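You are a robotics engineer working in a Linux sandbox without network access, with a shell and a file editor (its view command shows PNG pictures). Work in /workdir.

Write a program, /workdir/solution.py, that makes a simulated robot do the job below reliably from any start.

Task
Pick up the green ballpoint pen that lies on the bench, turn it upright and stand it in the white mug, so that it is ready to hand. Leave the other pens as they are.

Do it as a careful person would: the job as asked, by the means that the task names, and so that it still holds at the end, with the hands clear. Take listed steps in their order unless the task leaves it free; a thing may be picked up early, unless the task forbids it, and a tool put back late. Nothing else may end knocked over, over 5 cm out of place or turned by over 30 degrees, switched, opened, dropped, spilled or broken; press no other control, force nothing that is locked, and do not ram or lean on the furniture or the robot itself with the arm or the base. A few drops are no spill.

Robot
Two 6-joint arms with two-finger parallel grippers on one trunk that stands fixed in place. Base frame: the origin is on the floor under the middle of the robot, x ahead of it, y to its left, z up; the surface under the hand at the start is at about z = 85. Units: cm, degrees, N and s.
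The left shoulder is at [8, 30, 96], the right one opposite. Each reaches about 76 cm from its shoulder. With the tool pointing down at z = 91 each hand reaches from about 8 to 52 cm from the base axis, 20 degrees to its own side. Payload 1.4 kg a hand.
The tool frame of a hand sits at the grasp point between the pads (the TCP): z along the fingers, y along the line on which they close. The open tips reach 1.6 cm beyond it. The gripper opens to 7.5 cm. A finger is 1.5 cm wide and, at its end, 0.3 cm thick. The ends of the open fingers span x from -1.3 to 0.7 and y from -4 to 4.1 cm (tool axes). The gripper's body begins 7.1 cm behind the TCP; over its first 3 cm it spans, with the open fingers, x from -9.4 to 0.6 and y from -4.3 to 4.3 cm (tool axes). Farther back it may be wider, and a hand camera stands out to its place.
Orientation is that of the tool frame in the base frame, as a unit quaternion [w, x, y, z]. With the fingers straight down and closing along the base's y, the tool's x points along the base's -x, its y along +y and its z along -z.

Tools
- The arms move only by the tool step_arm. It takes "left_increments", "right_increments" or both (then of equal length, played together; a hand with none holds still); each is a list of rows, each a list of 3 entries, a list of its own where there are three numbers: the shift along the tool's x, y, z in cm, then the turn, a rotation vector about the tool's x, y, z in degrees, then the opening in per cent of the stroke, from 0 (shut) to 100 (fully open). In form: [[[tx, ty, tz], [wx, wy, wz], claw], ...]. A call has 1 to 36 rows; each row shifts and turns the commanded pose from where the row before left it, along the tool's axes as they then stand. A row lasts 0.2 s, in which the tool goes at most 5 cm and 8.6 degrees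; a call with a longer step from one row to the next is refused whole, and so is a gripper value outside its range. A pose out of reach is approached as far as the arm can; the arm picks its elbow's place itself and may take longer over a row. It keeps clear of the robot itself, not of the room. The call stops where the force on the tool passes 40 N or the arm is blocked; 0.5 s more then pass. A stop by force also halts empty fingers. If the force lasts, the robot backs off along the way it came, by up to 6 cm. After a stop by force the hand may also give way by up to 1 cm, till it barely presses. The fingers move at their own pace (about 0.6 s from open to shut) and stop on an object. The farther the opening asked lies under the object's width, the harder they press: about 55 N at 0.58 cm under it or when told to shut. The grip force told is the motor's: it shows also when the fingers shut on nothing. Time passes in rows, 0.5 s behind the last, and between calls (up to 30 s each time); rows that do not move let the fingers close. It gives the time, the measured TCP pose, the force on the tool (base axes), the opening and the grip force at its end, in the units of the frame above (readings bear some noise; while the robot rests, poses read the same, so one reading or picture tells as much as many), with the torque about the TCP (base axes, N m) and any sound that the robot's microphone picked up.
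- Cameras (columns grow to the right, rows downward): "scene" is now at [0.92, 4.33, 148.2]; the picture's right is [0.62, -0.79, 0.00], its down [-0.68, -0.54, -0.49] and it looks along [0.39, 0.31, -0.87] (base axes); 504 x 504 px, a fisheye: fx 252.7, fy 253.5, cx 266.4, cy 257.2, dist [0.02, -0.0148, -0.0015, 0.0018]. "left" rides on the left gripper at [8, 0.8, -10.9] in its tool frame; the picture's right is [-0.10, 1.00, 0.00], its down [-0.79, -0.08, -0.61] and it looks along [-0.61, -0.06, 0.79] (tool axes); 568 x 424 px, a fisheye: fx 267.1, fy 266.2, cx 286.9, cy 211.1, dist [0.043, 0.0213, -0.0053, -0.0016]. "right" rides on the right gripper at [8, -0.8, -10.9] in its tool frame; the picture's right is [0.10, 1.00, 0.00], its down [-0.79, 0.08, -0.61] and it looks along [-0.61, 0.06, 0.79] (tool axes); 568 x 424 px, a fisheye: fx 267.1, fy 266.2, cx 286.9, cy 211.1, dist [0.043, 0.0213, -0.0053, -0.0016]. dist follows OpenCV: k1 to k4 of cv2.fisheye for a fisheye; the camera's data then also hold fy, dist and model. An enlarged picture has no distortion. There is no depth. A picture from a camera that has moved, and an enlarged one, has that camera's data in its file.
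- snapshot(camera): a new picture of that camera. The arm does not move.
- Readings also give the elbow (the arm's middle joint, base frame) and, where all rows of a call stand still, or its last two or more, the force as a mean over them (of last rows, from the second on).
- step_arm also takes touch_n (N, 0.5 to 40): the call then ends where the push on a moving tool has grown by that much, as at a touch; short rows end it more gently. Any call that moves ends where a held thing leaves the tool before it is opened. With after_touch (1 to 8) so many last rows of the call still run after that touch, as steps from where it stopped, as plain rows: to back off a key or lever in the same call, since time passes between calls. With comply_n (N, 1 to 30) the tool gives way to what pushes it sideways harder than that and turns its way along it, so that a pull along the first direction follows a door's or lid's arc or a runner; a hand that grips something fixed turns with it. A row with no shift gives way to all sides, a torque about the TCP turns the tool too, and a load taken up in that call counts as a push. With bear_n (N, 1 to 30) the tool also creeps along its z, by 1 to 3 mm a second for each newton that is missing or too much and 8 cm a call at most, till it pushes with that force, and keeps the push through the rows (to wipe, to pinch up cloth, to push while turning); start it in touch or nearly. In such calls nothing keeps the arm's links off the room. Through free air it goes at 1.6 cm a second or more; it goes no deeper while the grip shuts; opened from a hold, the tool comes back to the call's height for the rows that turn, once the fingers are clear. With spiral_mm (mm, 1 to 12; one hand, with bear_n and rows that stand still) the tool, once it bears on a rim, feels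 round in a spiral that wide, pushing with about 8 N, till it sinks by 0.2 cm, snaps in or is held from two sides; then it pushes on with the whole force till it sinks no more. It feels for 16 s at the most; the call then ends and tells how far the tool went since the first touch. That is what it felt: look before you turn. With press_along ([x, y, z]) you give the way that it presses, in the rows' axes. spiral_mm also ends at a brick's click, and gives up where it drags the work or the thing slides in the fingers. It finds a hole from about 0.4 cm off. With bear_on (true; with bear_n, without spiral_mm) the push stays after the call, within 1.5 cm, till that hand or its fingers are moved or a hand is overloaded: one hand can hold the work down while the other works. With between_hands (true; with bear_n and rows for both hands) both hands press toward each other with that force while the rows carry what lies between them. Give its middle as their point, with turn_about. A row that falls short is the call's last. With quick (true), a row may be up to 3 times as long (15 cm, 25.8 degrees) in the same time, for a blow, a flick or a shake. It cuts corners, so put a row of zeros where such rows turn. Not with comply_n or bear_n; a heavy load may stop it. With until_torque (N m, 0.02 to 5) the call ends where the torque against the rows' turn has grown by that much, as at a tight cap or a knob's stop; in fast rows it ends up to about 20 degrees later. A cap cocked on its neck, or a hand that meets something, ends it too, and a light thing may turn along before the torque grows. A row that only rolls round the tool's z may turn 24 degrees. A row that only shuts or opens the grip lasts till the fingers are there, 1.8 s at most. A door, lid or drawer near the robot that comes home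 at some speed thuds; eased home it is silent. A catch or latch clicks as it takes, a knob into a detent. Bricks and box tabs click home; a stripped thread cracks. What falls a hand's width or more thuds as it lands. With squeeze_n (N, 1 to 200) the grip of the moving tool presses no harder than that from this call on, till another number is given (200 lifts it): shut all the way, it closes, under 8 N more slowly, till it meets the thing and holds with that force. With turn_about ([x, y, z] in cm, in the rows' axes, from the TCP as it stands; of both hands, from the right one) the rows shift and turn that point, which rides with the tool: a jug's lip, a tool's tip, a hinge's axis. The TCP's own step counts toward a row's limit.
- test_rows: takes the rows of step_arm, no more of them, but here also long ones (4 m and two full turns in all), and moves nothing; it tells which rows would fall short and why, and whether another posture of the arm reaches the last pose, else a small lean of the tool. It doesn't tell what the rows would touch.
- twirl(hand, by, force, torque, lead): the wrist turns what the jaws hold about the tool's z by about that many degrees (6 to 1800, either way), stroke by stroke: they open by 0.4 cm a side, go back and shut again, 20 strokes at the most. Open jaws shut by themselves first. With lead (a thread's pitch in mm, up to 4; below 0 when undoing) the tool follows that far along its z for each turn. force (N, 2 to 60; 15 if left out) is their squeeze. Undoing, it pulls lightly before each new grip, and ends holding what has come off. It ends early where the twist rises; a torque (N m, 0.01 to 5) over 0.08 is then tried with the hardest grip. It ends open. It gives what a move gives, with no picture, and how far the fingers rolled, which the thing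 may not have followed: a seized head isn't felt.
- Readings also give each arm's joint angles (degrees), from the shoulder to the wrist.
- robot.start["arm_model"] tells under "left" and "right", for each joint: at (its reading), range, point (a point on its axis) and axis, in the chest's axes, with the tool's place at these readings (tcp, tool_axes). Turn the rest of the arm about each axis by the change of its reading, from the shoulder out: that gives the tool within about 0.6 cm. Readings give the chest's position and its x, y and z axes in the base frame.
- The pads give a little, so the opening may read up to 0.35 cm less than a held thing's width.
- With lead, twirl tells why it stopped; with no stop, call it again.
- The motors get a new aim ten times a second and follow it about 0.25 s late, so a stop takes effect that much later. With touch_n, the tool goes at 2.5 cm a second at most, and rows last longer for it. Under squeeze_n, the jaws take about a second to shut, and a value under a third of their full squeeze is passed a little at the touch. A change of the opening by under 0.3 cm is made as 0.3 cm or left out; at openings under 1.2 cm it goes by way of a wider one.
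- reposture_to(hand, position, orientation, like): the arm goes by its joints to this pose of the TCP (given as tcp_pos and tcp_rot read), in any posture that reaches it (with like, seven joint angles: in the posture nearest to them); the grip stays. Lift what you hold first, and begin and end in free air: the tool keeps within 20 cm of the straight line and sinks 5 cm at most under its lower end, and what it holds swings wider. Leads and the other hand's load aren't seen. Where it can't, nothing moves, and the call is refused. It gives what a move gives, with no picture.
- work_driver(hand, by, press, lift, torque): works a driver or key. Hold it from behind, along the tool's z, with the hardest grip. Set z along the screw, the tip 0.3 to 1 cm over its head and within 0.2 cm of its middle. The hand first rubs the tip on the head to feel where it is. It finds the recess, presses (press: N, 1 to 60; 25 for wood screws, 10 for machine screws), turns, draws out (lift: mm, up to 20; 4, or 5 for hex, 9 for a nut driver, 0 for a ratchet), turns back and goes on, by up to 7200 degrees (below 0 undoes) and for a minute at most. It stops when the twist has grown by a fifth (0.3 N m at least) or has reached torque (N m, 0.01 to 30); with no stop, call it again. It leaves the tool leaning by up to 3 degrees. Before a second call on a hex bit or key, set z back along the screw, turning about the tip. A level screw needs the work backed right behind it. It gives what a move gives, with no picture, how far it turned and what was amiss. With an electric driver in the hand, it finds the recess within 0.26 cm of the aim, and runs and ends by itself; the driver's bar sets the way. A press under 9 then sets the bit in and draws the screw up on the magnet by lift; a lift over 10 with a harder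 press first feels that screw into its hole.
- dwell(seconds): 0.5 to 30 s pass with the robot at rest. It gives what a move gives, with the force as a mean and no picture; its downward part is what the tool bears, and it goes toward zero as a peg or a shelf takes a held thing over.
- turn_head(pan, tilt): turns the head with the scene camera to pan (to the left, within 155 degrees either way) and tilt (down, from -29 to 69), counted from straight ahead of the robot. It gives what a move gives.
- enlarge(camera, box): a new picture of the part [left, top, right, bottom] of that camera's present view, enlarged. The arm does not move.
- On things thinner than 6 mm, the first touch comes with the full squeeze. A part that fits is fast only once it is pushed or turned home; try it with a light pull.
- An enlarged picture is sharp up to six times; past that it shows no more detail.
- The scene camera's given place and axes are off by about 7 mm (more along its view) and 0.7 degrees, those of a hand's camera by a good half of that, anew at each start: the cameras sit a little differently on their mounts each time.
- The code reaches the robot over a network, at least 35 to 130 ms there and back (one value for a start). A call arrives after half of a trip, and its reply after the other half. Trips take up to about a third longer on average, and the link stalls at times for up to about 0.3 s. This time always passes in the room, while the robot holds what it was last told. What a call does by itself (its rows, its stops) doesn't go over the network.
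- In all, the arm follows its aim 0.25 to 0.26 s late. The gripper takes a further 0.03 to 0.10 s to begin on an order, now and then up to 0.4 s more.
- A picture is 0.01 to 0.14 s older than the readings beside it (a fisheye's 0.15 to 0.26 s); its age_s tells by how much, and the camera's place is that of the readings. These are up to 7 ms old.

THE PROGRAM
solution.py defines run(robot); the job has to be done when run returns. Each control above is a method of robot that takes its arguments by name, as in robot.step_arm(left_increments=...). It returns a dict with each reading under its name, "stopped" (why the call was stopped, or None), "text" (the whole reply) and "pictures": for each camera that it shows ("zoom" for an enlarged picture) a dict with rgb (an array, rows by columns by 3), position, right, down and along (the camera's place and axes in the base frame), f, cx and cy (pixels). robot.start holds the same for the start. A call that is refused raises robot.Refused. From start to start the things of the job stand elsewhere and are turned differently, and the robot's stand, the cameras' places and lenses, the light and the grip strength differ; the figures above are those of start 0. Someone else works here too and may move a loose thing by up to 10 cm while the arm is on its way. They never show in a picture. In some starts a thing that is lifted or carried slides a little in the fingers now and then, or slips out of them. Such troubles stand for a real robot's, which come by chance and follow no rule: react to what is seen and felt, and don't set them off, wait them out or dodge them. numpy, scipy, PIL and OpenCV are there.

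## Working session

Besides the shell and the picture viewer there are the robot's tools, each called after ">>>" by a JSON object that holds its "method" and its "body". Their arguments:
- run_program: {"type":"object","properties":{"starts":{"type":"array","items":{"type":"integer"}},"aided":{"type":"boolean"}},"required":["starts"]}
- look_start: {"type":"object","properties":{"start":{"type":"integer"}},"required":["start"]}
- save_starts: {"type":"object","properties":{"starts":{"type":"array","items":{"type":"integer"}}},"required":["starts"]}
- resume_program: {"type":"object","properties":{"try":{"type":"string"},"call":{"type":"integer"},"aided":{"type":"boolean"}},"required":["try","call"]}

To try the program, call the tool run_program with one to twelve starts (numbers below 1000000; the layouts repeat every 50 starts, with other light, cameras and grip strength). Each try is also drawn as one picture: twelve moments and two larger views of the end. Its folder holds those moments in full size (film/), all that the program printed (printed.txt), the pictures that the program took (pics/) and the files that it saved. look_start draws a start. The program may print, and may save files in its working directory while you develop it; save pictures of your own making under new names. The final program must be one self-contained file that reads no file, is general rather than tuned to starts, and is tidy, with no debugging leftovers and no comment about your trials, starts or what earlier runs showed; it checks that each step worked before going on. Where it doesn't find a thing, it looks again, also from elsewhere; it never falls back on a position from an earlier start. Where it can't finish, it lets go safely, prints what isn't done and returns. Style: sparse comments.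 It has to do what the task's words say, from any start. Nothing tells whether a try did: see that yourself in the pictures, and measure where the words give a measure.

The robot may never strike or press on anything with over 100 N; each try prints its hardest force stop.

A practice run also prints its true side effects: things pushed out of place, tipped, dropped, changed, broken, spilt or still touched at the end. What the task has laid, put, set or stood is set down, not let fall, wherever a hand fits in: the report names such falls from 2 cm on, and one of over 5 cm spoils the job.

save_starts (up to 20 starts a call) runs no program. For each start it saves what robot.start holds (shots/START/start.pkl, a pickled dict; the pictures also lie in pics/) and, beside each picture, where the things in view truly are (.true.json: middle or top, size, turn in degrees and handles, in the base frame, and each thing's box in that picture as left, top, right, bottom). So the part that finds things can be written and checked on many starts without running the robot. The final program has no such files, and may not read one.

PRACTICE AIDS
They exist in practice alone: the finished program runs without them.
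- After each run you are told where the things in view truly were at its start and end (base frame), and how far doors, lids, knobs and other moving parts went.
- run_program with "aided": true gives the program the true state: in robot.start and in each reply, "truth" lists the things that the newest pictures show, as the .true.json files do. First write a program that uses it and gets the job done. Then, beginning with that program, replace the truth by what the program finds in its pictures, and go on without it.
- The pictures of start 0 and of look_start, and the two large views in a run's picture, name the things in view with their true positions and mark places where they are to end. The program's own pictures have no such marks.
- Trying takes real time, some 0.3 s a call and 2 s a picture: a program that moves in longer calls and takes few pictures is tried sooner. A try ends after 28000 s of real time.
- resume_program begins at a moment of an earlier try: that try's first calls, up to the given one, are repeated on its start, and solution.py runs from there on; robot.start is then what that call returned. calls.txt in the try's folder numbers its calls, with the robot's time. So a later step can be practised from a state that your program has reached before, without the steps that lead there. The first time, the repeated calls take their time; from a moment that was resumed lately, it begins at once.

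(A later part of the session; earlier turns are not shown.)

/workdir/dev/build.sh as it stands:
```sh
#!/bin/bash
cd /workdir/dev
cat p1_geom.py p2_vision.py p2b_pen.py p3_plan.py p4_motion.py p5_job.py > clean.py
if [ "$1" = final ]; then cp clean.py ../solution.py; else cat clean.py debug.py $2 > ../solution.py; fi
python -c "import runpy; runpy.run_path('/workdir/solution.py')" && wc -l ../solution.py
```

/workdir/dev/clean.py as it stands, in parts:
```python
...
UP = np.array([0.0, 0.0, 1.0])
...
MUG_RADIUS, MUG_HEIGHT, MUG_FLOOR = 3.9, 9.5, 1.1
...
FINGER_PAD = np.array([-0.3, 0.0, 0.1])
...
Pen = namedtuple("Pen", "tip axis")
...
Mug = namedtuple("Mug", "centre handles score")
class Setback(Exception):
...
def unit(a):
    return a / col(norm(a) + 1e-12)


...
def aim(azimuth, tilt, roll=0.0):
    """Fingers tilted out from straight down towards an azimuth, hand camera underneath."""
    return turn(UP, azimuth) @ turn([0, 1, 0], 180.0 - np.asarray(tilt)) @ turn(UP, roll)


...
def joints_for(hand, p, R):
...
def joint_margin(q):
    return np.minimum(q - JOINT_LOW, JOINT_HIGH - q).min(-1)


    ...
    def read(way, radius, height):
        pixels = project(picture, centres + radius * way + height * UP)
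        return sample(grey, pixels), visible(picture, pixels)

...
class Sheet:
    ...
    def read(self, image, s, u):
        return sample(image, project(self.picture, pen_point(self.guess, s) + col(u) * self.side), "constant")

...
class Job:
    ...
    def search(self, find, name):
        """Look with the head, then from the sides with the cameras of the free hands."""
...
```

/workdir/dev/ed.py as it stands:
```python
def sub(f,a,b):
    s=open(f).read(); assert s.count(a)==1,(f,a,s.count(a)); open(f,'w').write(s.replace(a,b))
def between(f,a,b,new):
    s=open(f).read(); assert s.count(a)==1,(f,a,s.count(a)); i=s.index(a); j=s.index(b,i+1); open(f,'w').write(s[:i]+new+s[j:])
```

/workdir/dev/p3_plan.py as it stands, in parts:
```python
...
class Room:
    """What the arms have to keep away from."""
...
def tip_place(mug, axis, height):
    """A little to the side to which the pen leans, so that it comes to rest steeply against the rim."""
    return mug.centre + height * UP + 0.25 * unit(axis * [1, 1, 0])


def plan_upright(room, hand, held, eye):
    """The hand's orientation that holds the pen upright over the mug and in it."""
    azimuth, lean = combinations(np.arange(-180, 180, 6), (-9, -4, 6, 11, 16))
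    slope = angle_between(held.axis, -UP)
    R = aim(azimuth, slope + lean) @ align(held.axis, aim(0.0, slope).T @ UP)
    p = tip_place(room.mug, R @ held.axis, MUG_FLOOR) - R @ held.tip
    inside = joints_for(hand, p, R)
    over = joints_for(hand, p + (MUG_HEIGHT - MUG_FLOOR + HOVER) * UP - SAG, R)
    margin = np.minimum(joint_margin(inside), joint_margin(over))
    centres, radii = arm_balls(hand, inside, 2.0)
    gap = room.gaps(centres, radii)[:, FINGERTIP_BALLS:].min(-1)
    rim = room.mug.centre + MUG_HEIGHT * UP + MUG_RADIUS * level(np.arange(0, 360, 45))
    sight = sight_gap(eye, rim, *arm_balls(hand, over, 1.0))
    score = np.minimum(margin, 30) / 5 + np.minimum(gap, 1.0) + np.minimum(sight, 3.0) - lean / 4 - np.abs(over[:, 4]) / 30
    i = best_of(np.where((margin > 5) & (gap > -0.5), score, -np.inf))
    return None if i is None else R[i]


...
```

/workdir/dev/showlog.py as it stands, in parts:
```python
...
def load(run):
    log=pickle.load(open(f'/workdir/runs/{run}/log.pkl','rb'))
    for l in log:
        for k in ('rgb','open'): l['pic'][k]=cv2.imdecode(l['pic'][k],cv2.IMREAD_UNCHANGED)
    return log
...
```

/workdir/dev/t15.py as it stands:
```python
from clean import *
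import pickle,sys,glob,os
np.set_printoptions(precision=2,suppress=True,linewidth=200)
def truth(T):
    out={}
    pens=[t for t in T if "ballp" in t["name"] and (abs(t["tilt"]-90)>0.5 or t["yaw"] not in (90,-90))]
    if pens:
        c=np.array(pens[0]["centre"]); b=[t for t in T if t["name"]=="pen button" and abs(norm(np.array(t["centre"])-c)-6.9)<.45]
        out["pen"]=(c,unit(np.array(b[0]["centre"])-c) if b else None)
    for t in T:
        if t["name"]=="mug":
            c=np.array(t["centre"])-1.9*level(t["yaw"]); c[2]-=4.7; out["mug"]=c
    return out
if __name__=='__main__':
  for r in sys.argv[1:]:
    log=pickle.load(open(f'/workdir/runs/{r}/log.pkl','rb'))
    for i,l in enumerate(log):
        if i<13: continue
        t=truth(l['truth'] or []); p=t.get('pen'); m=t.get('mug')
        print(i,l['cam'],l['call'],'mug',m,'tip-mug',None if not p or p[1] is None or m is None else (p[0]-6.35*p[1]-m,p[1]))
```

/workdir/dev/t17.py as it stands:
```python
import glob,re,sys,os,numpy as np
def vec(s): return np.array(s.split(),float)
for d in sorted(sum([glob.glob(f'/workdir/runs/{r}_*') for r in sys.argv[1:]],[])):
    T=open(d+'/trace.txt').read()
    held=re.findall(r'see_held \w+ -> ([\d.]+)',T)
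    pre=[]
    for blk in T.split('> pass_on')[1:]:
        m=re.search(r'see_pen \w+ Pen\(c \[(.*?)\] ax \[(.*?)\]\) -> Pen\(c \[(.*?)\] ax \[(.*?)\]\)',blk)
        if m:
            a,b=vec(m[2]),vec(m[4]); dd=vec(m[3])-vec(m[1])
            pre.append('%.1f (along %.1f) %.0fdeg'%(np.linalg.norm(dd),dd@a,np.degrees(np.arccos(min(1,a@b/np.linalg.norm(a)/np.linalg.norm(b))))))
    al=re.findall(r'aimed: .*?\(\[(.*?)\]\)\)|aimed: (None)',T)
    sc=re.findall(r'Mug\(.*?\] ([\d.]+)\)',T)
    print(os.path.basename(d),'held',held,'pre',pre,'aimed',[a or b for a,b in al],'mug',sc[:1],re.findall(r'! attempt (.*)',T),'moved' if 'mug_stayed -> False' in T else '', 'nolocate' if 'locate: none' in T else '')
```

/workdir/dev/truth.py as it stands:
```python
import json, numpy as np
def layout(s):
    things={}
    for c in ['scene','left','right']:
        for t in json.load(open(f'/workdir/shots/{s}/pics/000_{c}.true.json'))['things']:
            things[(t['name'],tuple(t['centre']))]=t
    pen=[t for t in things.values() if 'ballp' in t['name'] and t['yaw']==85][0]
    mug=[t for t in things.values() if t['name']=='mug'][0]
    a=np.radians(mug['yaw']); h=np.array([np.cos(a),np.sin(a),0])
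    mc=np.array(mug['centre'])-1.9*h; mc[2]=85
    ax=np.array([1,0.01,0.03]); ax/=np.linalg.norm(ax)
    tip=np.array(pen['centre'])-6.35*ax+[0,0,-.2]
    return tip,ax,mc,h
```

```bash
cd /workdir/dev && python t17.py 017; sed -n '/stand_in_mug/,$p' ../runs/017_start87/trace.txt | cut -c1-260
```

```text
017_start49 held ['0.14', '0.13'] pre ['1.7 (along -1.1) 2deg'] aimed ['0.82', '0.82'] mug ['0.91'] []  
017_start50 held ['0.06', '0.13'] pre ['1.0 (along 0.3) 5deg'] aimed ['0.83', '0.86'] mug ['0.84'] []  
017_start51 held ['0.13', '0.28'] pre ['1.5 (along 0.5) 2deg'] aimed ['0.87', '0.87'] mug ['0.94'] []  
017_start52 held ['0.12', '0.31'] pre ['2.3 (along -1.7) 1deg'] aimed ['0.77', '0.78'] mug ['0.88'] []  
017_start53 held ['0.36', '0.45'] pre ['2.5 (along 1.4) 4deg'] aimed ['0.8', '0.78'] mug ['0.89'] []  
017_start54 held ['0.14', '0.37'] pre ['1.2 (along 0.5) 5deg'] aimed ['0.83', '0.82'] mug ['0.84'] []  
017_start55 held ['0.1', '0.23'] pre ['1.6 (along -0.8) 1deg'] aimed ['0.84', '0.83'] mug ['0.91'] []  
017_start56 held ['0.25', '0.06'] pre ['0.9 (along 0.3) 4deg'] aimed ['0.79', '0.76'] mug ['0.91'] []  
017_start75 held ['0.22', '0.08'] pre ['1.7 (along -0.8) 2deg'] aimed ['0.92', '0.91'] mug ['0.95'] []  
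017_start83 held ['0.22', '0.07'] pre ['1.0 (along 0.1) 2deg'] aimed ['0.74', '0.73'] mug ['0.83'] []  
017_start86 held ['0.21', '0.37'] pre ['1.6 (along -0.2) 3deg'] aimed ['0.67', '0.66'] mug ['0.79'] []  
017_start87 held ['0.08', '0.42'] pre ['1.1 (along 0.5) 5deg'] aimed ['0.87', '0.87'] mug ['0.95'] []  
  > stand_in_mug left R(z [ 0.83 -0.27 -0.48] y [0.31 0.95 0.  ]) call 50 t 58.0
    > travel left [ 61.59  12.07 111.4 ] R(z [ 0.83 -0.27 -0.48] y [0.31 0.95 0.  ]) call 50 t 58.0
      move left [ 61.44  12.22 111.74] err [-0.15  0.15  0.34] w 1.19 F [-8.0, 1.4, -4.4]  call 54
      find_mug_near scene [60.43 12.44 85.  ] -> Mug([60.39 12.4 ] [-156. -153.] 0.92) | true ([59.84 12.97 85.  ], -156.0) pic 16
    mug_stayed -> True | true  pic 16
      see_pen left Pen(c [ 60.96  12.39 106.87] ax [ 0.06 -0.02  1.  ]) -> Pen(c [ 61.16  12.85 106.82] ax [ 0.   -0.02  1.  ]) | true ([ 60.3  12.5 106.6], [0.04 0.01 1.  ]) pic 17
    see_held left -> 0.42 | true  pic 17
        aimed: ((1.5757500000000098), (-0.25784999999999403), ([0.87])) pic 19 cpu 0.8272327690000001
    see_tip left [60.96 12.4  99.77] -> [ 61.07  12.55 100.31] | true ([ 60.3  12.5 106.6], [0.04 0.01 1.  ]) pic 19
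    move left [ 61.06  12.1  108.39] err [-0.02  0.05 -0.04] w 1.19 F [10.3, -2.7, 4.1]  call 60
        aimed: ((1.5757500000000095), (-0.2578499999999899), ([0.87])) pic 21 cpu 0.8794425179999994
    see_tip left [60.66 12.39 96.96] -> [60.67 12.53 96.88] | true ([ 60.   12.5 103.2], [0.04 0.01 1.  ]) pic 21
    move left [ 61.1   11.95 107.63] err [0.03 0.04 0.12] w 1.19 F [7.8, -1.8, 3.4]  call 63
      find_mug_near scene [60.43 12.44 85.  ] -> Mug([60.39 12.4 ] [-156. -153.] 0.86) | true ([59.84 12.97 85.  ], -156.0) pic 22
    mug_stayed -> True | true  pic 22
    move left [60.99 11.86 99.63] err [-0.08 -0.05  0.02] w 1.19 F [0.2, 0.7, 1.5]  call 66
    touch_down left [61.45 11.68 97.07]  w 1.19 F [-0.7, 0.1, 4.3]  call 68
      find_mug_near scene [60.43 12.44 85.  ] -> Mug([60.35 12.52] [0. 3. 6. 9.] 0.76) | true ([59.84 12.97 85.  ], -156.0) pic 23
    mug_stayed -> True | true  pic 23
      move left [ 61.21  11.62 103.58] err [-0.08 -0.09 -0.1 ] w 3.39 F [0.5, 0.5, -1.2]  call 72
    release left [ 61.21  11.62 103.58]  w 3.39 F [0.5, 0.5, -1.2]  call 72
> attempt call 72 t 86.1
  > park left call 72 t 86.1
    > travel left [ 44.  31. 115.] R(z [ 0.57 -0.51 -0.64] y [0.67 0.74 0.  ]) call 72 t 86.1
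      move left [ 44.    30.98 115.15] err [ 0.   -0.02  0.15] w 3.39 F [0.5, 1.8, 3.0]  call 76
  > park right call 76 t 91.6
  find_mug_near scene [60.3 12.6 85. ] -> Mug([60.41 12.45] [-156. -153.] 0.92) | true ([59.84 12.97 85.  ], -156.0) pic 25
  pen_stands_in_mug scene -> True | true  pic 26
```

View /workdir/runs/017_start87/film.png

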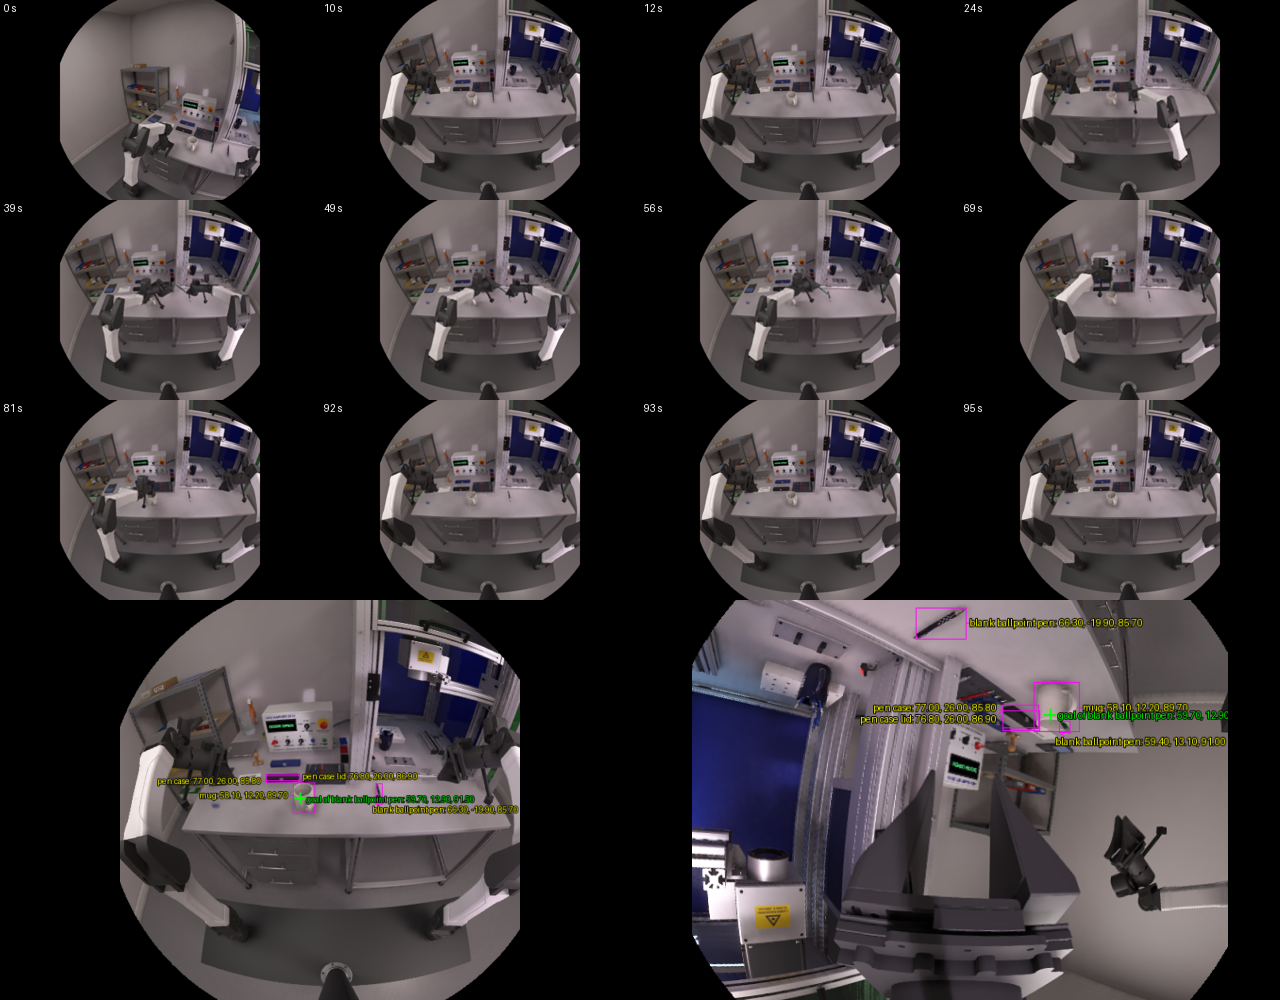

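```bash
cd /workdir/dev && cat > t22.py <<'E'
import glob,sys,os,re,pickle
from clean import *
from t15 import truth
np.set_printoptions(precision=1,suppress=True,linewidth=220)
for d in sorted(sum([glob.glob(f'../runs/{a}*') for a in sys.argv[1:]],[])):
    L=pickle.load(open(d+'/log.pkl','rb')); T=open(d+'/trace.txt').read()
    blk=T.split('> stand_in_mug')[-1]
    m=re.search(r'see_pen \w+ Pen\(c \[(.*?)\] ax \[(.*?)\]\)',blk); ax=np.array(m[2].split(),float)
    z=np.array(re.search(r'R\(z \[(.*?)\]',blk)[1].split(),float)
    lean=-np.degrees(np.arcsin(ax@unit(z*[1,1,0])))
    out=[]
    for l in L[-5:]:
        t=truth(l['truth'] or [])
        if 'pen' in t and t['pen'][1] is not None and 'mug' in t:
            a=t['pen'][1]; out.append('tip %s lean %s'%((t['pen'][0]-6.35*a-t['mug']),np.degrees(np.arcsin(a[:2])).round()))
    print(d.split('/')[-1],'cmd %.0f'%lean,'mug',t['mug'][:2],*out[-2:][::-1][:1], '| before', out[-3] if len(out)>2 else '')
E
python t22.py 015 016 017
```

```text
015_start29 cmd -9 mug [53.4 25.6] tip [ 1.2 -0.8  0.7] lean [12.  1.] | before tip [ 1.2 -0.8  0.7] lean [12.  1.]
015_start30 cmd -9 mug [50.1  7.1] tip [ 0.4 -0.1  0.7] lean [ 13. -11.] | before tip [ 0.4 -0.1  0.7] lean [ 13. -11.]
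015_start32 cmd -9 mug [47.9 17.5] tip [ 0.4 -0.7  0.7] lean [15. -4.] | before tip [ 0.4 -0.7  0.7] lean [15. -4.]
015_start33 cmd -10 mug [51.4  9.5] tip [ 0.5 -1.3  0.8] lean [15.  0.] | before tip [ 0.5 -1.3  0.8] lean [15.  0.]
015_start35 cmd 6 mug [61.5  3.5] tip [ 0.2 -0.8  0.7] lean [-19.  10.] | before tip [ 0.2 -0.8  0.7] lean [-19.  10.]
015_start36 cmd -9 mug [41.  12.7] tip [ 0.2 -0.7  0.7] lean [17. -2.] | before tip [ 0.2 -0.7  0.7] lean [17. -2.]
015_start37 cmd -9 mug [60. 13.] tip [ 0.2 -0.5  0.8] lean [18.  2.] | before tip [ 0.2 -0.5  0.8] lean [18.  2.]
015_start38 cmd -9 mug [42.3  3.2] tip [ 0.9 -0.8  0.7] lean [ 9. -8.] | before tip [ 0.9 -0.8  0.7] lean [ 9. -8.]
015_start39 cmd -9 mug [57.2  9.2] tip [ 0.5 -0.   0.8] lean [13. -7.] | before tip [ 0.5 -0.   0.8] lean [13. -7.]
015_start40 cmd -9 mug [61.4 13.2] tip [ 0.6 -0.7  0.6] lean [  4. -13.] | before tip [ 0.6 -0.7  0.6] lean [  4. -13.]
015_start41 cmd -9 mug [54.8 24.1] tip [ 0.1 -0.3  0.8] lean [18. -2.] | before tip [ 0.1 -0.3  0.8] lean [18. -2.]
015_start42 cmd -9 mug [46.9 11.9] tip [ 1.2 -0.4  0.7] lean [11.  3.] | before tip [ 1.2 -0.4  0.7] lean [11.  3.]
016_start43 cmd -9 mug [53.1  5. ] tip [ 1.  -0.6  0.6] lean [13.  3.] | before tip [ 1.  -0.6  0.6] lean [13.  3.]
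016_start44 cmd -4 mug [59.9  6.5] tip [ 0.6 -0.4  0.6] lean [13. -4.] | before tip [ 0.6 -0.4  0.6] lean [13. -4.]
016_start45 cmd -9 mug [44.1  8.7] tip [0.3 0.1 0.8] lean [16. -7.] | before tip [0.3 0.1 0.8] lean [16. -7.]
016_start46 cmd -4 mug [53.2  1.4] tip [-0.1  0.1  0.9] lean [16. -9.] | before tip [-0.1  0.1  0.9] lean [16. -9.]
016_start47 cmd -3 mug [62.9  7.8] tip [ 1.  -0.2  0.6] lean [  8. -11.] | before tip [ 1.  -0.2  0.6] lean [  8. -11.]
016_start48 cmd -9 mug [47.7  2.5] tip [0.9 0.7 0.6] lean [11.  2.] | before tip [0.9 0.7 0.6] lean [11.  2.]
017_start49 cmd -9 mug [51.  18.4] tip [ 0.4 -0.9  0.8] lean [16.  0.] | before tip [ 0.4 -0.9  0.8] lean [16.  0.]
017_start50 cmd -9 mug [47.3 22.3] tip [ 0.4 -0.5  0.7] lean [14. -8.] | before tip [ 0.4 -0.5  0.7] lean [14. -8.]
017_start51 cmd -9 mug [55.9 10.4] tip [ 0.8 -0.7  0.7] lean [ 8. -8.] | before tip [ 0.8 -0.7  0.7] lean [ 8. -8.]
017_start52 cmd -9 mug [45.4 12.8] tip [ 0.2 -0.6  0.8] lean [14. -8.] | before tip [ 0.2 -0.6  0.8] lean [14. -8.]
017_start53 cmd -9 mug [54.4 -3.3] tip [ 0.1 -0.3  0.7] lean [  8. -15.] | before tip [ 0.1 -0.3  0.7] lean [  8. -15.]
017_start54 cmd -4 mug [55.2  0.5] tip [-0.3 -0.5  0.7] lean [ 12. -13.] | before tip [-0.3 -0.5  0.7] lean [ 12. -13.]
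017_start55 cmd -9 mug [54.  18.2] tip [ 0.  -0.5  0.9] lean [18. -1.] | before tip [ 0.  -0.5  0.9] lean [18. -1.]
017_start56 cmd -9 mug [55.3 15.4] tip [ 0.3 -0.2  0.8] lean [14. -7.] | before tip [ 0.3 -0.2  0.8] lean [14. -7.]
017_start75 cmd -4 mug [59.1  5. ] tip [ 0.8 -0.2  0.6] lean [13.  3.] | before tip [ 0.8 -0.2  0.6] lean [13.  3.]
017_start83 cmd -9 mug [51.4  9.5] tip [ 0.5 -0.8  0.8] lean [14. -5.] | before tip [ 0.5 -0.8  0.8] lean [14. -5.]
017_start86 cmd -10 mug [41.1 12.7] tip [ 1.  -1.5  0.7] lean [10. -3.] | before tip [ 1.  -1.5  0.7] lean [10. -3.]
017_start87 cmd -4 mug [59.8 13. ] tip [3.4 0.3 0.9] lean [-37.  -2.] | before tip [3.4 0.3 0.9] lean [-37.  -2.]
```

```bash
cd /workdir/dev && cat > t23.py <<'E'
import clean
from clean import *
from truth import layout
import collections,re
src=open('p3_plan.py').read()
for opts in ('(-9, -4, 6, 11, 16)','(-9, -7, 7, 11, 16)'):
    g=dict(vars(clean)); exec(src.replace('(-9, -4, 6, 11, 16)',opts),g)
    C=collections.Counter(); M=[]
    for s in range(50):
        tip,ax,mc,h=layout(s); room=Room(Mug(mc,h[None],1),Pen(tip,ax))
        for ang in (60,66,72):
            held=Pen(FINGER_PAD + 11.3 * aim(0, ang).T @ -UP, aim(0, ang).T @ UP)
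            R=g['plan_upright'](room,'left',held,np.array([5.,0,149]))
            if R is None: C[None]+=1; continue
            a=R@held.axis; lean=round(-np.degrees(np.arcsin(a@unit(R[:,2]*[1,1,0])))); C[lean]+=1
            p=tip_place(room.mug,a,MUG_FLOOR)-R@held.tip
            M.append(min(joint_margin(joints_for('left',p,R)),joint_margin(joints_for('left',p+14.1*UP,R))))
    print(opts,C,np.percentile(M,[0,5,25,50]).round())
E
python t23.py
```

```text
(-9, -4, 6, 11, 16) Counter({-9: 114, -4: 24, 6: 12}) [19. 27. 37. 45.]
(-9, -7, 7, 11, 16) Counter({-9: 111, -7: 21, 7: 18}) [17. 21. 36. 46.]
```

```bash
cd /workdir/dev && python - <<'E'
from ed import *
sub('p3_plan.py','(-9, -4, 6, 11, 16)','(-9, -7, 7, 11, 16)')
sub('p3_plan.py','np.minimum(sight, 3.0) - lean / 4','np.minimum(sight, 3.0) - lean / 3')
E
./build.sh && sed -i "s/for opts in .*/for opts in ('(-9, -7, 7, 11, 16)',):/" t23.py && python t23.py
```

```text
1335 ../solution.py
(-9, -7, 7, 11, 16) Counter({-9: 111, -7: 23, 7: 16}) [ 8. 18. 35. 46.]
```

>>> {"method": "run_program", "body": {"starts": [137,57,58,59,60,61,62,63,64,65,66,85], "aided": true}}

```text
start 137: the program ran to its end; ended at 96 s after 81 calls; force stops 0; side effects: none; picture: runs/018_start137/film.png
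truly, at the start (base frame, cm): blank ballpoint pen middle [65.6, -5.1, 85.8], turned 85.0 degrees; mug middle [58.1, 12.2, 89.7], turned -156.0 degrees; blank ballpoint pen middle [66.3, -19.9, 85.7], turned -90.0 degrees; pen case lid middle [76.8, 26.0, 86.9], turned to -0.0 degrees (shut 0.0, open 100.0); pen case middle [77.0, 26.0, 85.8], turned -90.0 degrees; index card middle [78.0, 45.0, 85.1], turned -86.0 degrees; top drawer unit drawer middle [72.0, 37.0, 58.8], slid to 0.0 (shut 0.0, open 45.5); blank ballpoint pen middle [79.9, 12.6, 86.2], turned -90.0 degrees
truly, at the end (base frame, cm): blank ballpoint pen middle [61.8, 11.5, 91.9], turned 64.0 degrees; mug middle [58.1, 12.2, 89.7], turned -156.0 degrees; pen button middle [62.9, 10.7, 98.7], slid to -0.0 (shut 0.0, open 0.5); blank ballpoint pen middle [66.3, -19.9, 85.7], turned -90.0 degrees; pen case lid middle [76.8, 26.0, 86.9], turned to -0.0 degrees (shut 0.0, open 100.0); pen case middle [77.0, 26.0, 85.8], turned -90.0 degrees
truly, parts that move: pen case lid turns from 0 (shut) to 100 (open) degrees: -0 at the start, -0 to -0 on the way, -0 at the end; top drawer unit drawer slides from 0 (shut) to 455 (open) mm: 0 at the start, 0 to 0 on the way, 0 at the end; pen button slides from 0 (shut) to 5 (open) mm: -0 at the start, -0 to -0 on the way, -0 at the end; pen case lid turns from 0 (shut) to 100 (open) degrees: -0 at the start, -0 to -0 on the way, -0 at the end; emergency stop slides from 0 (shut) to 8 (open) mm: 0 at the start, 0 to 0 on the way, 0 at the end; start button slides from 0 (shut) to 5 (open) mm: -0 at the start, -0 to -0 on the way, -0 at the end; pen case lid turns from 0 (shut) to 100 (open) degrees: -0 at the start, -0 to -0 on the way, -0 at the end; program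 dial turns from -50 (shut) to 50 (open) degrees: 0 at the start, 0 to 0 on the way, 0 at the end
The green pen stands in the white mug.

start 57: the program ran to its end; ended at 98 s after 89 calls; force stops 0; side effects: none; picture: runs/018_start57/film.png
truly, at the start (base frame, cm): blank ballpoint pen middle [65.6, -10.1, 85.8], turned 85.0 degrees; mug middle [50.1, 7.4, 89.7], turned 173.0 degrees; blank ballpoint pen middle [66.3, -24.9, 85.7], turned -90.0 degrees; pen case lid middle [76.8, 21.0, 86.9], turned to -0.0 degrees (shut 0.0, open 100.0); pen case middle [77.0, 21.0, 85.8], turned -90.0 degrees; index card middle [78.0, 40.0, 85.1], turned -86.0 degrees; top drawer unit drawer middle [72.0, 32.0, 58.8], slid to 0.0 (shut 0.0, open 45.5)
truly, at the end (base frame, cm): blank ballpoint pen middle [53.6, 5.7, 91.8], turned 57.0 degrees; mug middle [50.1, 7.4, 89.7], turned 173.0 degrees; pen button middle [55.2, 4.6, 98.4], slid to -0.0 (shut 0.0, open 0.5); blank ballpoint pen middle [66.3, -24.9, 85.7], turned -90.0 degrees; pen case lid middle [76.8, 21.0, 86.9], turned to -0.0 degrees (shut 0.0, open 100.0); pen case middle [77.0, 21.0, 85.8], turned -90.0 degrees
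truly, parts that move: pen case lid turns from 0 (shut) to 100 (open) degrees: -0 at the start, -0 to -0 on the way, -0 at the end; top drawer unit drawer slides from 0 (shut) to 455 (open) mm: 0 at the start, 0 to 0 on the way, 0 at the end; pen button slides from 0 (shut) to 5 (open) mm: -0 at the start, -0 to -0 on the way, -0 at the end; pen case lid turns from 0 (shut) to 100 (open) degrees: -0 at the start, -0 to -0 on the way, -0 at the end; emergency stop slides from 0 (shut) to 8 (open) mm: 0 at the start, 0 to 0 on the way, 0 at the end; start button slides from 0 (shut) to 5 (open) mm: -0 at the start, -0 to -0 on the way, -0 at the end; pen case lid turns from 0 (shut) to 100 (open) degrees: -0 at the start, -0 to -0 on the way, -0 at the end; program dial turns from -50 (shut) to 50 (open) degrees: 0 at the start, 0 to 0 on the way, 0 at the end
The green pen stands in the white mug.

start 58: the program ran to its end; ended at 83 s after 77 calls; force stops 0; side effects: none; picture: runs/018_start58/film.png
truly, at the start (base frame, cm): blank ballpoint pen middle [60.6, -5.1, 85.8], turned 85.0 degrees; mug middle [57.9, 17.1, 89.7], turned -108.0 degrees; blank ballpoint pen middle [61.3, -19.9, 85.7], turned -90.0 degrees; pen case lid middle [71.8, 26.0, 86.9], turned to -0.0 degrees (shut 0.0, open 100.0); pen case middle [72.0, 26.0, 85.8], turned -90.0 degrees; index card middle [73.0, 45.0, 85.1], turned -86.0 degrees; blank ballpoint pen middle [74.9, 12.6, 86.2], turned -90.0 degrees; top drawer unit drawer middle [67.0, 37.0, 58.8], slid to 0.0 (shut 0.0, open 45.5); blank ballpoint pen middle [74.9, 9.6, 86.2], turned -90.0 degrees; blank ballpoint pen middle [74.9, 6.4, 86.2], turned 90.0 degrees; pen tray middle [75.5, 5.0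, 85.5], turned -90.0 degrees; pen case lid middle [83.8, 26.5, 86.9], turned to -0.0 degrees (shut 0.0, open 100.0); pen case middle [84.0, 26.5, 85.8], turned -90.0 degrees
truly, at the end (base frame, cm): blank ballpoint pen middle [60.6, 18.4, 91.9], turned 55.0 degrees; mug middle [57.9, 17.1, 89.7], turned -108.0 degrees; pen button middle [62.6, 18.6, 98.4], slid to -0.0 (shut 0.0, open 0.5); blank ballpoint pen middle [61.3, -19.9, 85.7], turned -90.0 degrees; pen case lid middle [71.8, 26.0, 86.9], turned to -0.0 degrees (shut 0.0, open 100.0); pen case middle [72.0, 26.0, 85.8], turned -90.0 degrees
truly, parts that move: pen case lid turns from 0 (shut) to 100 (open) degrees: -0 at the start, -0 to -0 on the way, -0 at the end; top drawer unit drawer slides from 0 (shut) to 455 (open) mm: 0 at the start, 0 to 0 on the way, 0 at the end; pen case lid turns from 0 (shut) to 100 (open) degrees: -0 at the start, -0 to -0 on the way, -0 at the end; pen case lid turns from 0 (shut) to 100 (open) degrees: -0 at the start, -0 to -0 on the way, -0 at the end; pen button slides from 0 (shut) to 5 (open) mm: -0 at the start, -0 to -0 on the way, -0 at the end; emergency stop slides from 0 (shut) to 8 (open) mm: 0 at the start, 0 to 0 on the way, 0 at the end; start button slides from 0 (shut) to 5 (open) mm: -0 at the start, -0 to -0 on the way, -0 at the end; program dial turns from -50 (shut) to 50 (open) degrees: 0 at the start, 0 to 0 on the way, 0 at the end
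The green pen stands in the white mug.

start 59: the program ran to its end; ended at 95 s after 81 calls; force stops 0; side effects: none; picture: runs/018_start59/film.png
truly, at the start (base frame, cm): blank ballpoint pen middle [65.6, -15.1, 85.8], turned 85.0 degrees; mug middle [53.8, 17.4, 89.7], turned -175.0 degrees; blank ballpoint pen middle [66.3, -29.9, 85.7], turned -90.0 degrees; index card middle [78.0, 35.0, 85.1], turned -86.0 degrees; pen case lid middle [76.8, 16.0, 86.9], turned to -0.0 degrees (shut 0.0, open 100.0); pen case middle [77.0, 16.0, 85.8], turned -90.0 degrees; top drawer unit drawer middle [72.0, 27.0, 58.8], slid to 0.0 (shut 0.0, open 45.5); blank ballpoint pen middle [79.9, -12.4, 86.2], turned -90.0 degrees
truly, at the end (base frame, cm): blank ballpoint pen middle [57.5, 16.4, 91.8], turned 64.0 degrees; mug middle [53.8, 17.4, 89.7], turned -175.0 degrees; pen button middle [59.5, 15.9, 98.3], slid to -0.0 (shut 0.0, open 0.5); blank ballpoint pen middle [66.3, -29.9, 85.7], turned -90.0 degrees; index card middle [78.0, 35.0, 85.1], turned -86.0 degrees
truly, parts that move: pen case lid turns from 0 (shut) to 100 (open) degrees: -0 at the start, -0 to -0 on the way, -0 at the end; top drawer unit drawer slides from 0 (shut) to 455 (open) mm: 0 at the start, 0 to 0 on the way, 0 at the end; pen button slides from 0 (shut) to 5 (open) mm: -0 at the start, -0 to -0 on the way, -0 at the end; pen case lid turns from 0 (shut) to 100 (open) degrees: -0 at the start, -0 to -0 on the way, -0 at the end; emergency stop slides from 0 (shut) to 8 (open) mm: 0 at the start, 0 to 0 on the way, 0 at the end; start button slides from 0 (shut) to 5 (open) mm: -0 at the start, -0 to -0 on the way, -0 at the end; pen case lid turns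 from 0 (shut) to 100 (open) degrees: -0 at the start, -0 to -0 on the way, -0 at the end; program dial turns from -50 (shut) to 50 (open) degrees: 0 at the start, 0 to 0 on the way, 0 at the end
The green pen stands in the white mug.

start 60: the program ran to its end; ended at 92 s after 81 calls; force stops 0; side effects: none; picture: runs/018_start60/film.png
truly, at the start (base frame, cm): blank ballpoint pen middle [65.6, -15.1, 85.8], turned 85.0 degrees; mug middle [53.7, 17.4, 89.7], turned 124.0 degrees; blank ballpoint pen middle [66.3, -29.9, 85.7], turned -90.0 degrees; index card middle [78.0, 35.0, 85.1], turned -86.0 degrees; pen case lid middle [76.8, 16.0, 86.9], turned to -0.0 degrees (shut 0.0, open 100.0); pen case middle [77.0, 16.0, 85.8], turned -90.0 degrees; top drawer unit drawer middle [72.0, 27.0, 58.8], slid to 0.0 (shut 0.0, open 45.5); blank ballpoint pen middle [79.9, -12.4, 86.2], turned -90.0 degrees
truly, at the end (base frame, cm): blank ballpoint pen middle [56.7, 14.4, 91.9], turned 63.0 degrees; mug middle [53.7, 17.4, 89.7], turned 124.0 degrees; pen button middle [57.8, 13.4, 98.6], slid to -0.0 (shut 0.0, open 0.5); blank ballpoint pen middle [66.3, -29.9, 85.7], turned -90.0 degrees
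truly, parts that move: pen case lid turns from 0 (shut) to 100 (open) degrees: -0 at the start, -0 to -0 on the way, -0 at the end; top drawer unit drawer slides from 0 (shut) to 455 (open) mm: 0 at the start, 0 to 0 on the way, 0 at the end; pen button slides from 0 (shut) to 5 (open) mm: -0 at the start, -0 to -0 on the way, -0 at the end; pen case lid turns from 0 (shut) to 100 (open) degrees: -0 at the start, -0 to -0 on the way, -0 at the end; emergency stop slides from 0 (shut) to 8 (open) mm: 0 at the start, 0 to 0 on the way, 0 at the end; start button slides from 0 (shut) to 5 (open) mm: -0 at the start, -0 to -0 on the way, -0 at the end; pen case lid turns from 0 (shut) to 100 (open) degrees: -0 at the start, -0 to -0 on the way, -0 at the end; program dial turns from -50 (shut) to 50 (open) degrees: 0 at the start, 0 to 0 on the way, 0 at the end
The green pen stands in the white mug.

start 61: the program ran to its end; ended at 86 s after 81 calls; force stops 0; side effects: none; picture: runs/018_start61/film.png
truly, at the start (base frame, cm): blank ballpoint pen middle [60.6, -10.1, 85.8], turned 85.0 degrees; mug middle [46.1, 1.6, 89.7], turned 3.0 degrees; blank ballpoint pen middle [61.3, -24.9, 85.7], turned -90.0 degrees; pen case lid middle [71.8, 21.0, 86.9], turned to -0.0 degrees (shut 0.0, open 100.0); pen case middle [72.0, 21.0, 85.8], turned -90.0 degrees; index card middle [73.0, 40.0, 85.1], turned -86.0 degrees; top drawer unit drawer middle [67.0, 32.0, 58.8], slid to 0.0 (shut 0.0, open 45.5); blank ballpoint pen middle [74.9, -7.4, 86.2], turned -90.0 degrees; blank ballpoint pen middle [74.9, 7.6, 86.2], turned -90.0 degrees; blank ballpoint pen middle [74.9, 4.6, 86.2], turned -90.0 degrees; ink pad middle [76.0, 58.0, 85.8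], turned -90.0 degrees
truly, at the end (base frame, cm): blank ballpoint pen middle [46.1, -0.5, 91.9], turned 68.0 degrees; mug middle [46.1, 1.6, 89.7], turned 3.0 degrees; pen button middle [47.1, -1.1, 98.7], slid to -0.0 (shut 0.0, open 0.5); blank ballpoint pen middle [61.3, -24.9, 85.7], turned -90.0 degrees; pen case lid middle [71.8, 21.0, 86.9], turned to -0.0 degrees (shut 0.0, open 100.0); pen case middle [72.0, 21.0, 85.8], turned -90.0 degrees; index card middle [73.0, 40.0, 85.1], turned -86.0 degrees
truly, parts that move: pen case lid turns from 0 (shut) to 100 (open) degrees: -0 at the start, -0 to -0 on the way, -0 at the end; top drawer unit drawer slides from 0 (shut) to 455 (open) mm: 0 at the start, 0 to 0 on the way, 0 at the end; pen button slides from 0 (shut) to 5 (open) mm: -0 at the start, -0 to -0 on the way, -0 at the end; pen case lid turns from 0 (shut) to 100 (open) degrees: -0 at the start, -0 to -0 on the way, -0 at the end; emergency stop slides from 0 (shut) to 8 (open) mm: 0 at the start, 0 to 0 on the way, 0 at the end; start button slides from 0 (shut) to 5 (open) mm: -0 at the start, -0 to -0 on the way, -0 at the end; pen case lid turns from 0 (shut) to 100 (open) degrees: -0 at the start, -0 to -0 on the way, -0 at the end
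The green pen stands in the white mug.

start 62: the program ran to its end; ended at 85 s after 77 calls; force stops 0; side effects: none; picture: runs/018_start62/film.png
truly, at the start (base frame, cm): blank ballpoint pen middle [60.6, -10.1, 85.8], turned 85.0 degrees; mug middle [57.1, 22.5, 89.7], turned -60.0 degrees; blank ballpoint pen middle [61.3, -24.9, 85.7], turned -90.0 degrees; pen case lid middle [71.8, 21.0, 86.9], turned to -0.0 degrees (shut 0.0, open 100.0); pen case middle [72.0, 21.0, 85.8], turned -90.0 degrees; index card middle [73.0, 40.0, 85.1], turned -86.0 degrees; top drawer unit drawer middle [67.0, 32.0, 58.8], slid to 0.0 (shut 0.0, open 45.5); blank ballpoint pen middle [74.9, 7.6, 86.2], turned -90.0 degrees; blank ballpoint pen middle [74.9, -7.4, 86.2], turned -90.0 degrees; blank ballpoint pen middle [74.9, 4.6, 86.2], turned -90.0 degrees; ink pad middle [76.0, 58.0, 85.8], turned -90.0 degrees; pen case lid middle [83.8, 21.5, 86.9], turned to -0.0 degrees (shut 0.0, open 100.0)
truly, at the end (base frame, cm): blank ballpoint pen middle [58.4, 23.5, 91.8], turned 82.0 degrees; mug middle [57.1, 22.5, 89.7], turned -60.0 degrees; pen button middle [60.4, 23.4, 98.3], slid to -0.0 (shut 0.0, open 0.5); blank ballpoint pen middle [61.3, -24.9, 85.7], turned -90.0 degrees; pen case lid middle [71.8, 21.0, 86.9], turned to -0.0 degrees (shut 0.0, open 100.0); pen case middle [72.0, 21.0, 85.8], turned -90.0 degrees; index card middle [73.0, 40.0, 85.1], turned -86.0 degrees
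truly, parts that move: pen case lid turns from 0 (shut) to 100 (open) degrees: -0 at the start, -0 to -0 on the way, -0 at the end; top drawer unit drawer slides from 0 (shut) to 455 (open) mm: 0 at the start, 0 to 0 on the way, 0 at the end; pen case lid turns from 0 (shut) to 100 (open) degrees: -0 at the start, -0 to -0 on the way, -0 at the end; pen case lid turns from 0 (shut) to 100 (open) degrees: -0 at the start, -0 to -0 on the way, -0 at the end; pen button slides from 0 (shut) to 5 (open) mm: -0 at the start, -0 to -0 on the way, -0 at the end; emergency stop slides from 0 (shut) to 8 (open) mm: 0 at the start, 0 to 0 on the way, 0 at the end; start button slides from 0 (shut) to 5 (open) mm: -0 at the start, -0 to -0 on the way, -0 at the end; program dial turns from -50 (shut) to 50 (open) degrees: 0 at the start, 0 to 0 on the way, 0 at the end
The green pen stands in the white mug.

start 63: the program ran to its end; ended at 88 s after 82 calls; force stops 0; side effects: none; picture: runs/018_start63/film.png
truly, at the start (base frame, cm): blank ballpoint pen middle [60.6, -5.1, 85.8], turned 85.0 degrees; mug middle [48.9, 4.9, 89.7], turned 49.0 degrees; blank ballpoint pen middle [61.3, -19.9, 85.7], turned -90.0 degrees; pen case lid middle [71.8, 26.0, 86.9], turned to -0.0 degrees (shut 0.0, open 100.0); pen case middle [72.0, 26.0, 85.8], turned -90.0 degrees; index card middle [73.0, 45.0, 85.1], turned -86.0 degrees; blank ballpoint pen middle [74.9, 12.6, 86.2], turned -90.0 degrees; blank ballpoint pen middle [74.9, 9.6, 86.2], turned -90.0 degrees; top drawer unit drawer middle [67.0, 37.0, 58.8], slid to 0.0 (shut 0.0, open 45.5); blank ballpoint pen middle [74.9, 6.4, 86.2], turned 90.0 degrees; pen tray middle [75.5, 5.0, 85.5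], turned -90.0 degrees; pen case lid middle [83.8, 26.5, 86.9], turned to -0.0 degrees (shut 0.0, open 100.0); pen case middle [84.0, 26.5, 85.8], turned -90.0 degrees
truly, at the end (base frame, cm): blank ballpoint pen middle [49.4, 1.8, 91.9], turned 33.0 degrees; mug middle [48.9, 4.9, 89.7], turned 49.0 degrees; pen button middle [50.4, 0.7, 98.6], slid to -0.0 (shut 0.0, open 0.5); blank ballpoint pen middle [61.3, -19.9, 85.7], turned -90.0 degrees; pen case lid middle [71.8, 26.0, 86.9], turned to -0.0 degrees (shut 0.0, open 100.0); pen case middle [72.0, 26.0, 85.8], turned -90.0 degrees; index card middle [73.0, 45.0, 85.1], turned -86.0 degrees
truly, parts that move: pen case lid turns from 0 (shut) to 100 (open) degrees: -0 at the start, -0 to -0 on the way, -0 at the end; top drawer unit drawer slides from 0 (shut) to 455 (open) mm: 0 at the start, 0 to 0 on the way, 0 at the end; pen case lid turns from 0 (shut) to 100 (open) degrees: -0 at the start, -0 to -0 on the way, -0 at the end; pen case lid turns from 0 (shut) to 100 (open) degrees: -0 at the start, -0 to -0 on the way, -0 at the end; pen button slides from 0 (shut) to 5 (open) mm: -0 at the start, -0 to -0 on the way, -0 at the end; emergency stop slides from 0 (shut) to 8 (open) mm: 0 at the start, 0 to 0 on the way, 0 at the end; start button slides from 0 (shut) to 5 (open) mm: -0 at the start, -0 to -0 on the way, -0 at the end
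The green pen stands in the white mug.

start 64: the program ran to its end; ended at 94 s after 89 calls; force stops 0; side effects: none; picture: runs/018_start64/film.png
truly, at the start (base frame, cm): blank ballpoint pen middle [60.6, -5.1, 85.8], turned 85.0 degrees; mug middle [49.4, 9.2, 89.7], turned -16.0 degrees; blank ballpoint pen middle [61.3, -19.9, 85.7], turned -90.0 degrees; pen case lid middle [71.8, 26.0, 86.9], turned to -0.0 degrees (shut 0.0, open 100.0); pen case middle [72.0, 26.0, 85.8], turned -90.0 degrees; index card middle [73.0, 45.0, 85.1], turned -86.0 degrees; blank ballpoint pen middle [74.9, 12.6, 86.2], turned -90.0 degrees; top drawer unit drawer middle [67.0, 37.0, 58.8], slid to 0.0 (shut 0.0, open 45.5); blank ballpoint pen middle [74.9, 9.6, 86.2], turned -90.0 degrees; blank ballpoint pen middle [74.9, 6.4, 86.2], turned 90.0 degrees; pen tray middle [75.5, 5.0, 85.5], turned -90.0 degrees; pen case lid middle [83.8, 26.5, 86.9], turned to -0.0 degrees (shut 0.0, open 100.0); pen case middle [84.0, 26.5, 85.8], turned -90.0 degrees
truly, at the end (base frame, cm): blank ballpoint pen middle [49.6, 8.1, 91.9], turned 53.0 degrees; mug middle [49.6, 9.1, 89.7], turned -16.0 degrees; pen button middle [51.2, 7.3, 98.5], slid to -0.0 (shut 0.0, open 0.5); blank ballpoint pen middle [61.3, -19.9, 85.7], turned -90.0 degrees; pen case lid middle [71.8, 26.0, 86.9], turned to -0.0 degrees (shut 0.0, open 100.0); pen case middle [72.0, 26.0, 85.8], turned -90.0 degrees; index card middle [73.0, 45.0, 85.1], turned -86.0 degrees
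truly, parts that move: pen case lid turns from 0 (shut) to 100 (open) degrees: -0 at the start, -0 to -0 on the way, -0 at the end; top drawer unit drawer slides from 0 (shut) to 455 (open) mm: 0 at the start, 0 to 0 on the way, 0 at the end; pen case lid turns from 0 (shut) to 100 (open) degrees: -0 at the start, -0 to -0 on the way, -0 at the end; pen case lid turns from 0 (shut) to 100 (open) degrees: -0 at the start, -0 to -0 on the way, -0 at the end; pen button slides from 0 (shut) to 5 (open) mm: -0 at the start, -0 to -0 on the way, -0 at the end; emergency stop slides from 0 (shut) to 8 (open) mm: 0 at the start, 0 to 0 on the way, 0 at the end; start button slides from 0 (shut) to 5 (open) mm: -0 at the start, -0 to -0 on the way, -0 at the end; program dial turns from -50 (shut) to 50 (open) degrees: 0 at the start, 0 to 0 on the way, 0 at the end
The green pen stands in the white mug.

start 65: the program ran to its end; ended at 90 s after 86 calls; force stops 0; side effects: none; picture: runs/018_start65/film.png
truly, at the start (base frame, cm): blank ballpoint pen middle [60.6, -15.1, 85.8], turned 85.0 degrees; mug middle [59.3, 14.5, 89.7], turned -72.0 degrees; blank ballpoint pen middle [61.3, -29.9, 85.7], turned -90.0 degrees; pen button middle [68.2, -29.9, 85.5], slid to -0.0 (shut 0.0, open 0.5); pen button middle [67.5, -15.0, 85.8], slid to -0.0 (shut 0.0, open 0.5); index card middle [73.0, 35.0, 85.1], turned -86.0 degrees; pen case lid middle [71.8, 16.0, 86.9], turned to -0.0 degrees (shut 0.0, open 100.0); pen case middle [72.0, 16.0, 85.8], turned -90.0 degrees; blank ballpoint pen middle [74.9, -12.4, 86.2], turned -90.0 degrees; top drawer unit drawer middle [67.0, 27.0, 58.8], slid to 0.0 (shut 0.0, open 45.5); ink pad middle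 [76.0, 53.0, 85.8], turned -90.0 degrees; pen tray middle [75.5, -5.0, 85.5], turned -90.0 degrees; blank ballpoint pen middle [74.9, -3.6, 86.2], turned 90.0 degrees
truly, at the end (base frame, cm): blank ballpoint pen middle [61.0, 15.7, 91.9], turned 56.0 degrees; mug middle [59.3, 14.5, 89.7], turned -71.0 degrees; pen button middle [62.6, 16.0, 98.6], slid to -0.0 (shut 0.0, open 0.5); blank ballpoint pen middle [61.3, -29.9, 85.7], turned -90.0 degrees; index card middle [73.0, 35.0, 85.1], turned -86.0 degrees; pen case lid middle [71.8, 16.0, 86.9], turned to -0.0 degrees (shut 0.0, open 100.0); pen case middle [72.0, 16.0, 85.8], turned -90.0 degrees
truly, parts that move: pen button slides from 0 (shut) to 5 (open) mm: -0 at the start, -0 to -0 on the way, -0 at the end; pen case lid turns from 0 (shut) to 100 (open) degrees: -0 at the start, -0 to -0 on the way, -0 at the end; top drawer unit drawer slides from 0 (shut) to 455 (open) mm: 0 at the start, 0 to 0 on the way, 0 at the end; pen case lid turns from 0 (shut) to 100 (open) degrees: -0 at the start, -0 to -0 on the way, -0 at the end; emergency stop slides from 0 (shut) to 8 (open) mm: 0 at the start, 0 to 0 on the way, 0 at the end; start button slides from 0 (shut) to 5 (open) mm: -0 at the start, -0 to -0 on the way, -0 at the end; pen case lid turns from 0 (shut) to 100 (open) degrees: -0 at the start, -0 to -0 on the way, -0 at the end; program dial turns from -50 (shut) to 50 (open) degrees: 0 at the start, 0 to 0 on the way, 0 at the end
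The green pen stands in the white mug.

start 66: the program ran to its end; ended at 88 s after 79 calls; force stops 0; side effects: none; picture: runs/018_start66/film.png
truly, at the start (base frame, cm): blank ballpoint pen middle [60.6, -15.1, 85.8], turned 85.0 degrees; mug middle [57.0, 4.6, 89.7], turned -109.0 degrees; blank ballpoint pen middle [61.3, -29.9, 85.7], turned -90.0 degrees; pen button middle [68.2, -29.9, 85.5], slid to -0.0 (shut 0.0, open 0.5); pen button middle [67.5, -15.0, 85.8], slid to -0.0 (shut 0.0, open 0.5); index card middle [73.0, 35.0, 85.1], turned -86.0 degrees; pen case lid middle [71.8, 16.0, 86.9], turned to -0.0 degrees (shut 0.0, open 100.0); pen case middle [72.0, 16.0, 85.8], turned -90.0 degrees; blank ballpoint pen middle [74.9, -12.4, 86.2], turned -90.0 degrees; top drawer unit drawer middle [67.0, 27.0, 58.8], slid to 0.0 (shut 0.0, open 45.5); ink pad middle [76.0, 53.0, 85.8], turned -90.0 degrees; pen tray middle [75.5, -5.0, 85.5], turned -90.0 degrees; blank ballpoint pen middle [74.9, -3.6, 86.2], turned 90.0 degrees
truly, at the end (base frame, cm): blank ballpoint pen middle [59.9, 5.4, 91.9], turned 73.0 degrees; mug middle [57.0, 4.6, 89.7], turned -109.0 degrees; blank ballpoint pen middle [61.3, -29.9, 85.7], turned -90.0 degrees; pen button middle [61.3, 5.2, 98.6], slid to -0.0 (shut 0.0, open 0.5); index card middle [73.0, 35.0, 85.1], turned -86.0 degrees; pen case lid middle [71.8, 16.0, 86.9], turned to -0.0 degrees (shut 0.0, open 100.0); pen case middle [72.0, 16.0, 85.8], turned -90.0 degrees
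truly, parts that move: pen button slides from 0 (shut) to 5 (open) mm: -0 at the start, -0 to -0 on the way, -0 at the end; pen case lid turns from 0 (shut) to 100 (open) degrees: -0 at the start, -0 to -0 on the way, -0 at the end; top drawer unit drawer slides from 0 (shut) to 455 (open) mm: 0 at the start, 0 to 0 on the way, 0 at the end; emergency stop slides from 0 (shut) to 8 (open) mm: 0 at the start, 0 to 0 on the way, 0 at the end; start button slides from 0 (shut) to 5 (open) mm: -0 at the start, -0 to -0 on the way, -0 at the end; pen case lid turns from 0 (shut) to 100 (open) degrees: -0 at the start, -0 to -0 on the way, -0 at the end; pen case lid turns from 0 (shut) to 100 (open) degrees: -0 at the start, -0 to -0 on the way, -0 at the end; program dial turns from -50 (shut) to 50 (open) degrees: 0 at the start, 0 to 0 on the way, 0 at the end
The green pen stands in the white mug.

start 85: the program ran to its end; ended at 101 s after 89 calls; force stops 0; side effects: none; picture: runs/018_start85/film.png
truly, at the start (base frame, cm): blank ballpoint pen middle [65.6, -10.1, 85.8], turned 85.0 degrees; mug middle [61.3, 5.4, 89.7], turned 95.0 degrees; blank ballpoint pen middle [66.3, -24.9, 85.7], turned -90.0 degrees; pen case lid middle [76.8, 21.0, 86.9], turned to -0.0 degrees (shut 0.0, open 100.0); pen case middle [77.0, 21.0, 85.8], turned -90.0 degrees; index card middle [78.0, 40.0, 85.1], turned -86.0 degrees; top drawer unit drawer middle [72.0, 32.0, 58.8], slid to 0.0 (shut 0.0, open 45.5)
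truly, at the end (base frame, cm): blank ballpoint pen middle [63.6, 2.4, 91.9], turned 73.0 degrees; mug middle [61.3, 5.4, 89.7], turned 95.0 degrees; blank ballpoint pen middle [66.3, -24.9, 85.7], turned -90.0 degrees; pen button middle [65.0, 1.9, 98.6], slid to -0.0 (shut 0.0, open 0.5); pen case lid middle [76.8, 21.0, 86.9], turned to -0.0 degrees (shut 0.0, open 100.0)
truly, parts that move: pen case lid turns from 0 (shut) to 100 (open) degrees: -0 at the start, -0 to -0 on the way, -0 at the end; top drawer unit drawer slides from 0 (shut) to 455 (open) mm: 0 at the start, 0 to 0 on the way, 0 at the end; pen button slides from 0 (shut) to 5 (open) mm: -0 at the start, -0 to -0 on the way, -0 at the end; pen case lid turns from 0 (shut) to 100 (open) degrees: -0 at the start, -0 to -0 on the way, -0 at the end; emergency stop slides from 0 (shut) to 8 (open) mm: 0 at the start, 0 to 0 on the way, 0 at the end; pen case lid turns from 0 (shut) to 100 (open) degrees: -0 at the start, -0 to -0 on the way, -0 at the end; start button slides from 0 (shut) to 5 (open) mm: -0 at the start, -0 to -0 on the way, -0 at the end; program dial turns from -50 (shut) to 50 (open) degrees: 0 at the start, 0 to 0 on the way, 0 at the end
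The green pen stands in the white mug.
```

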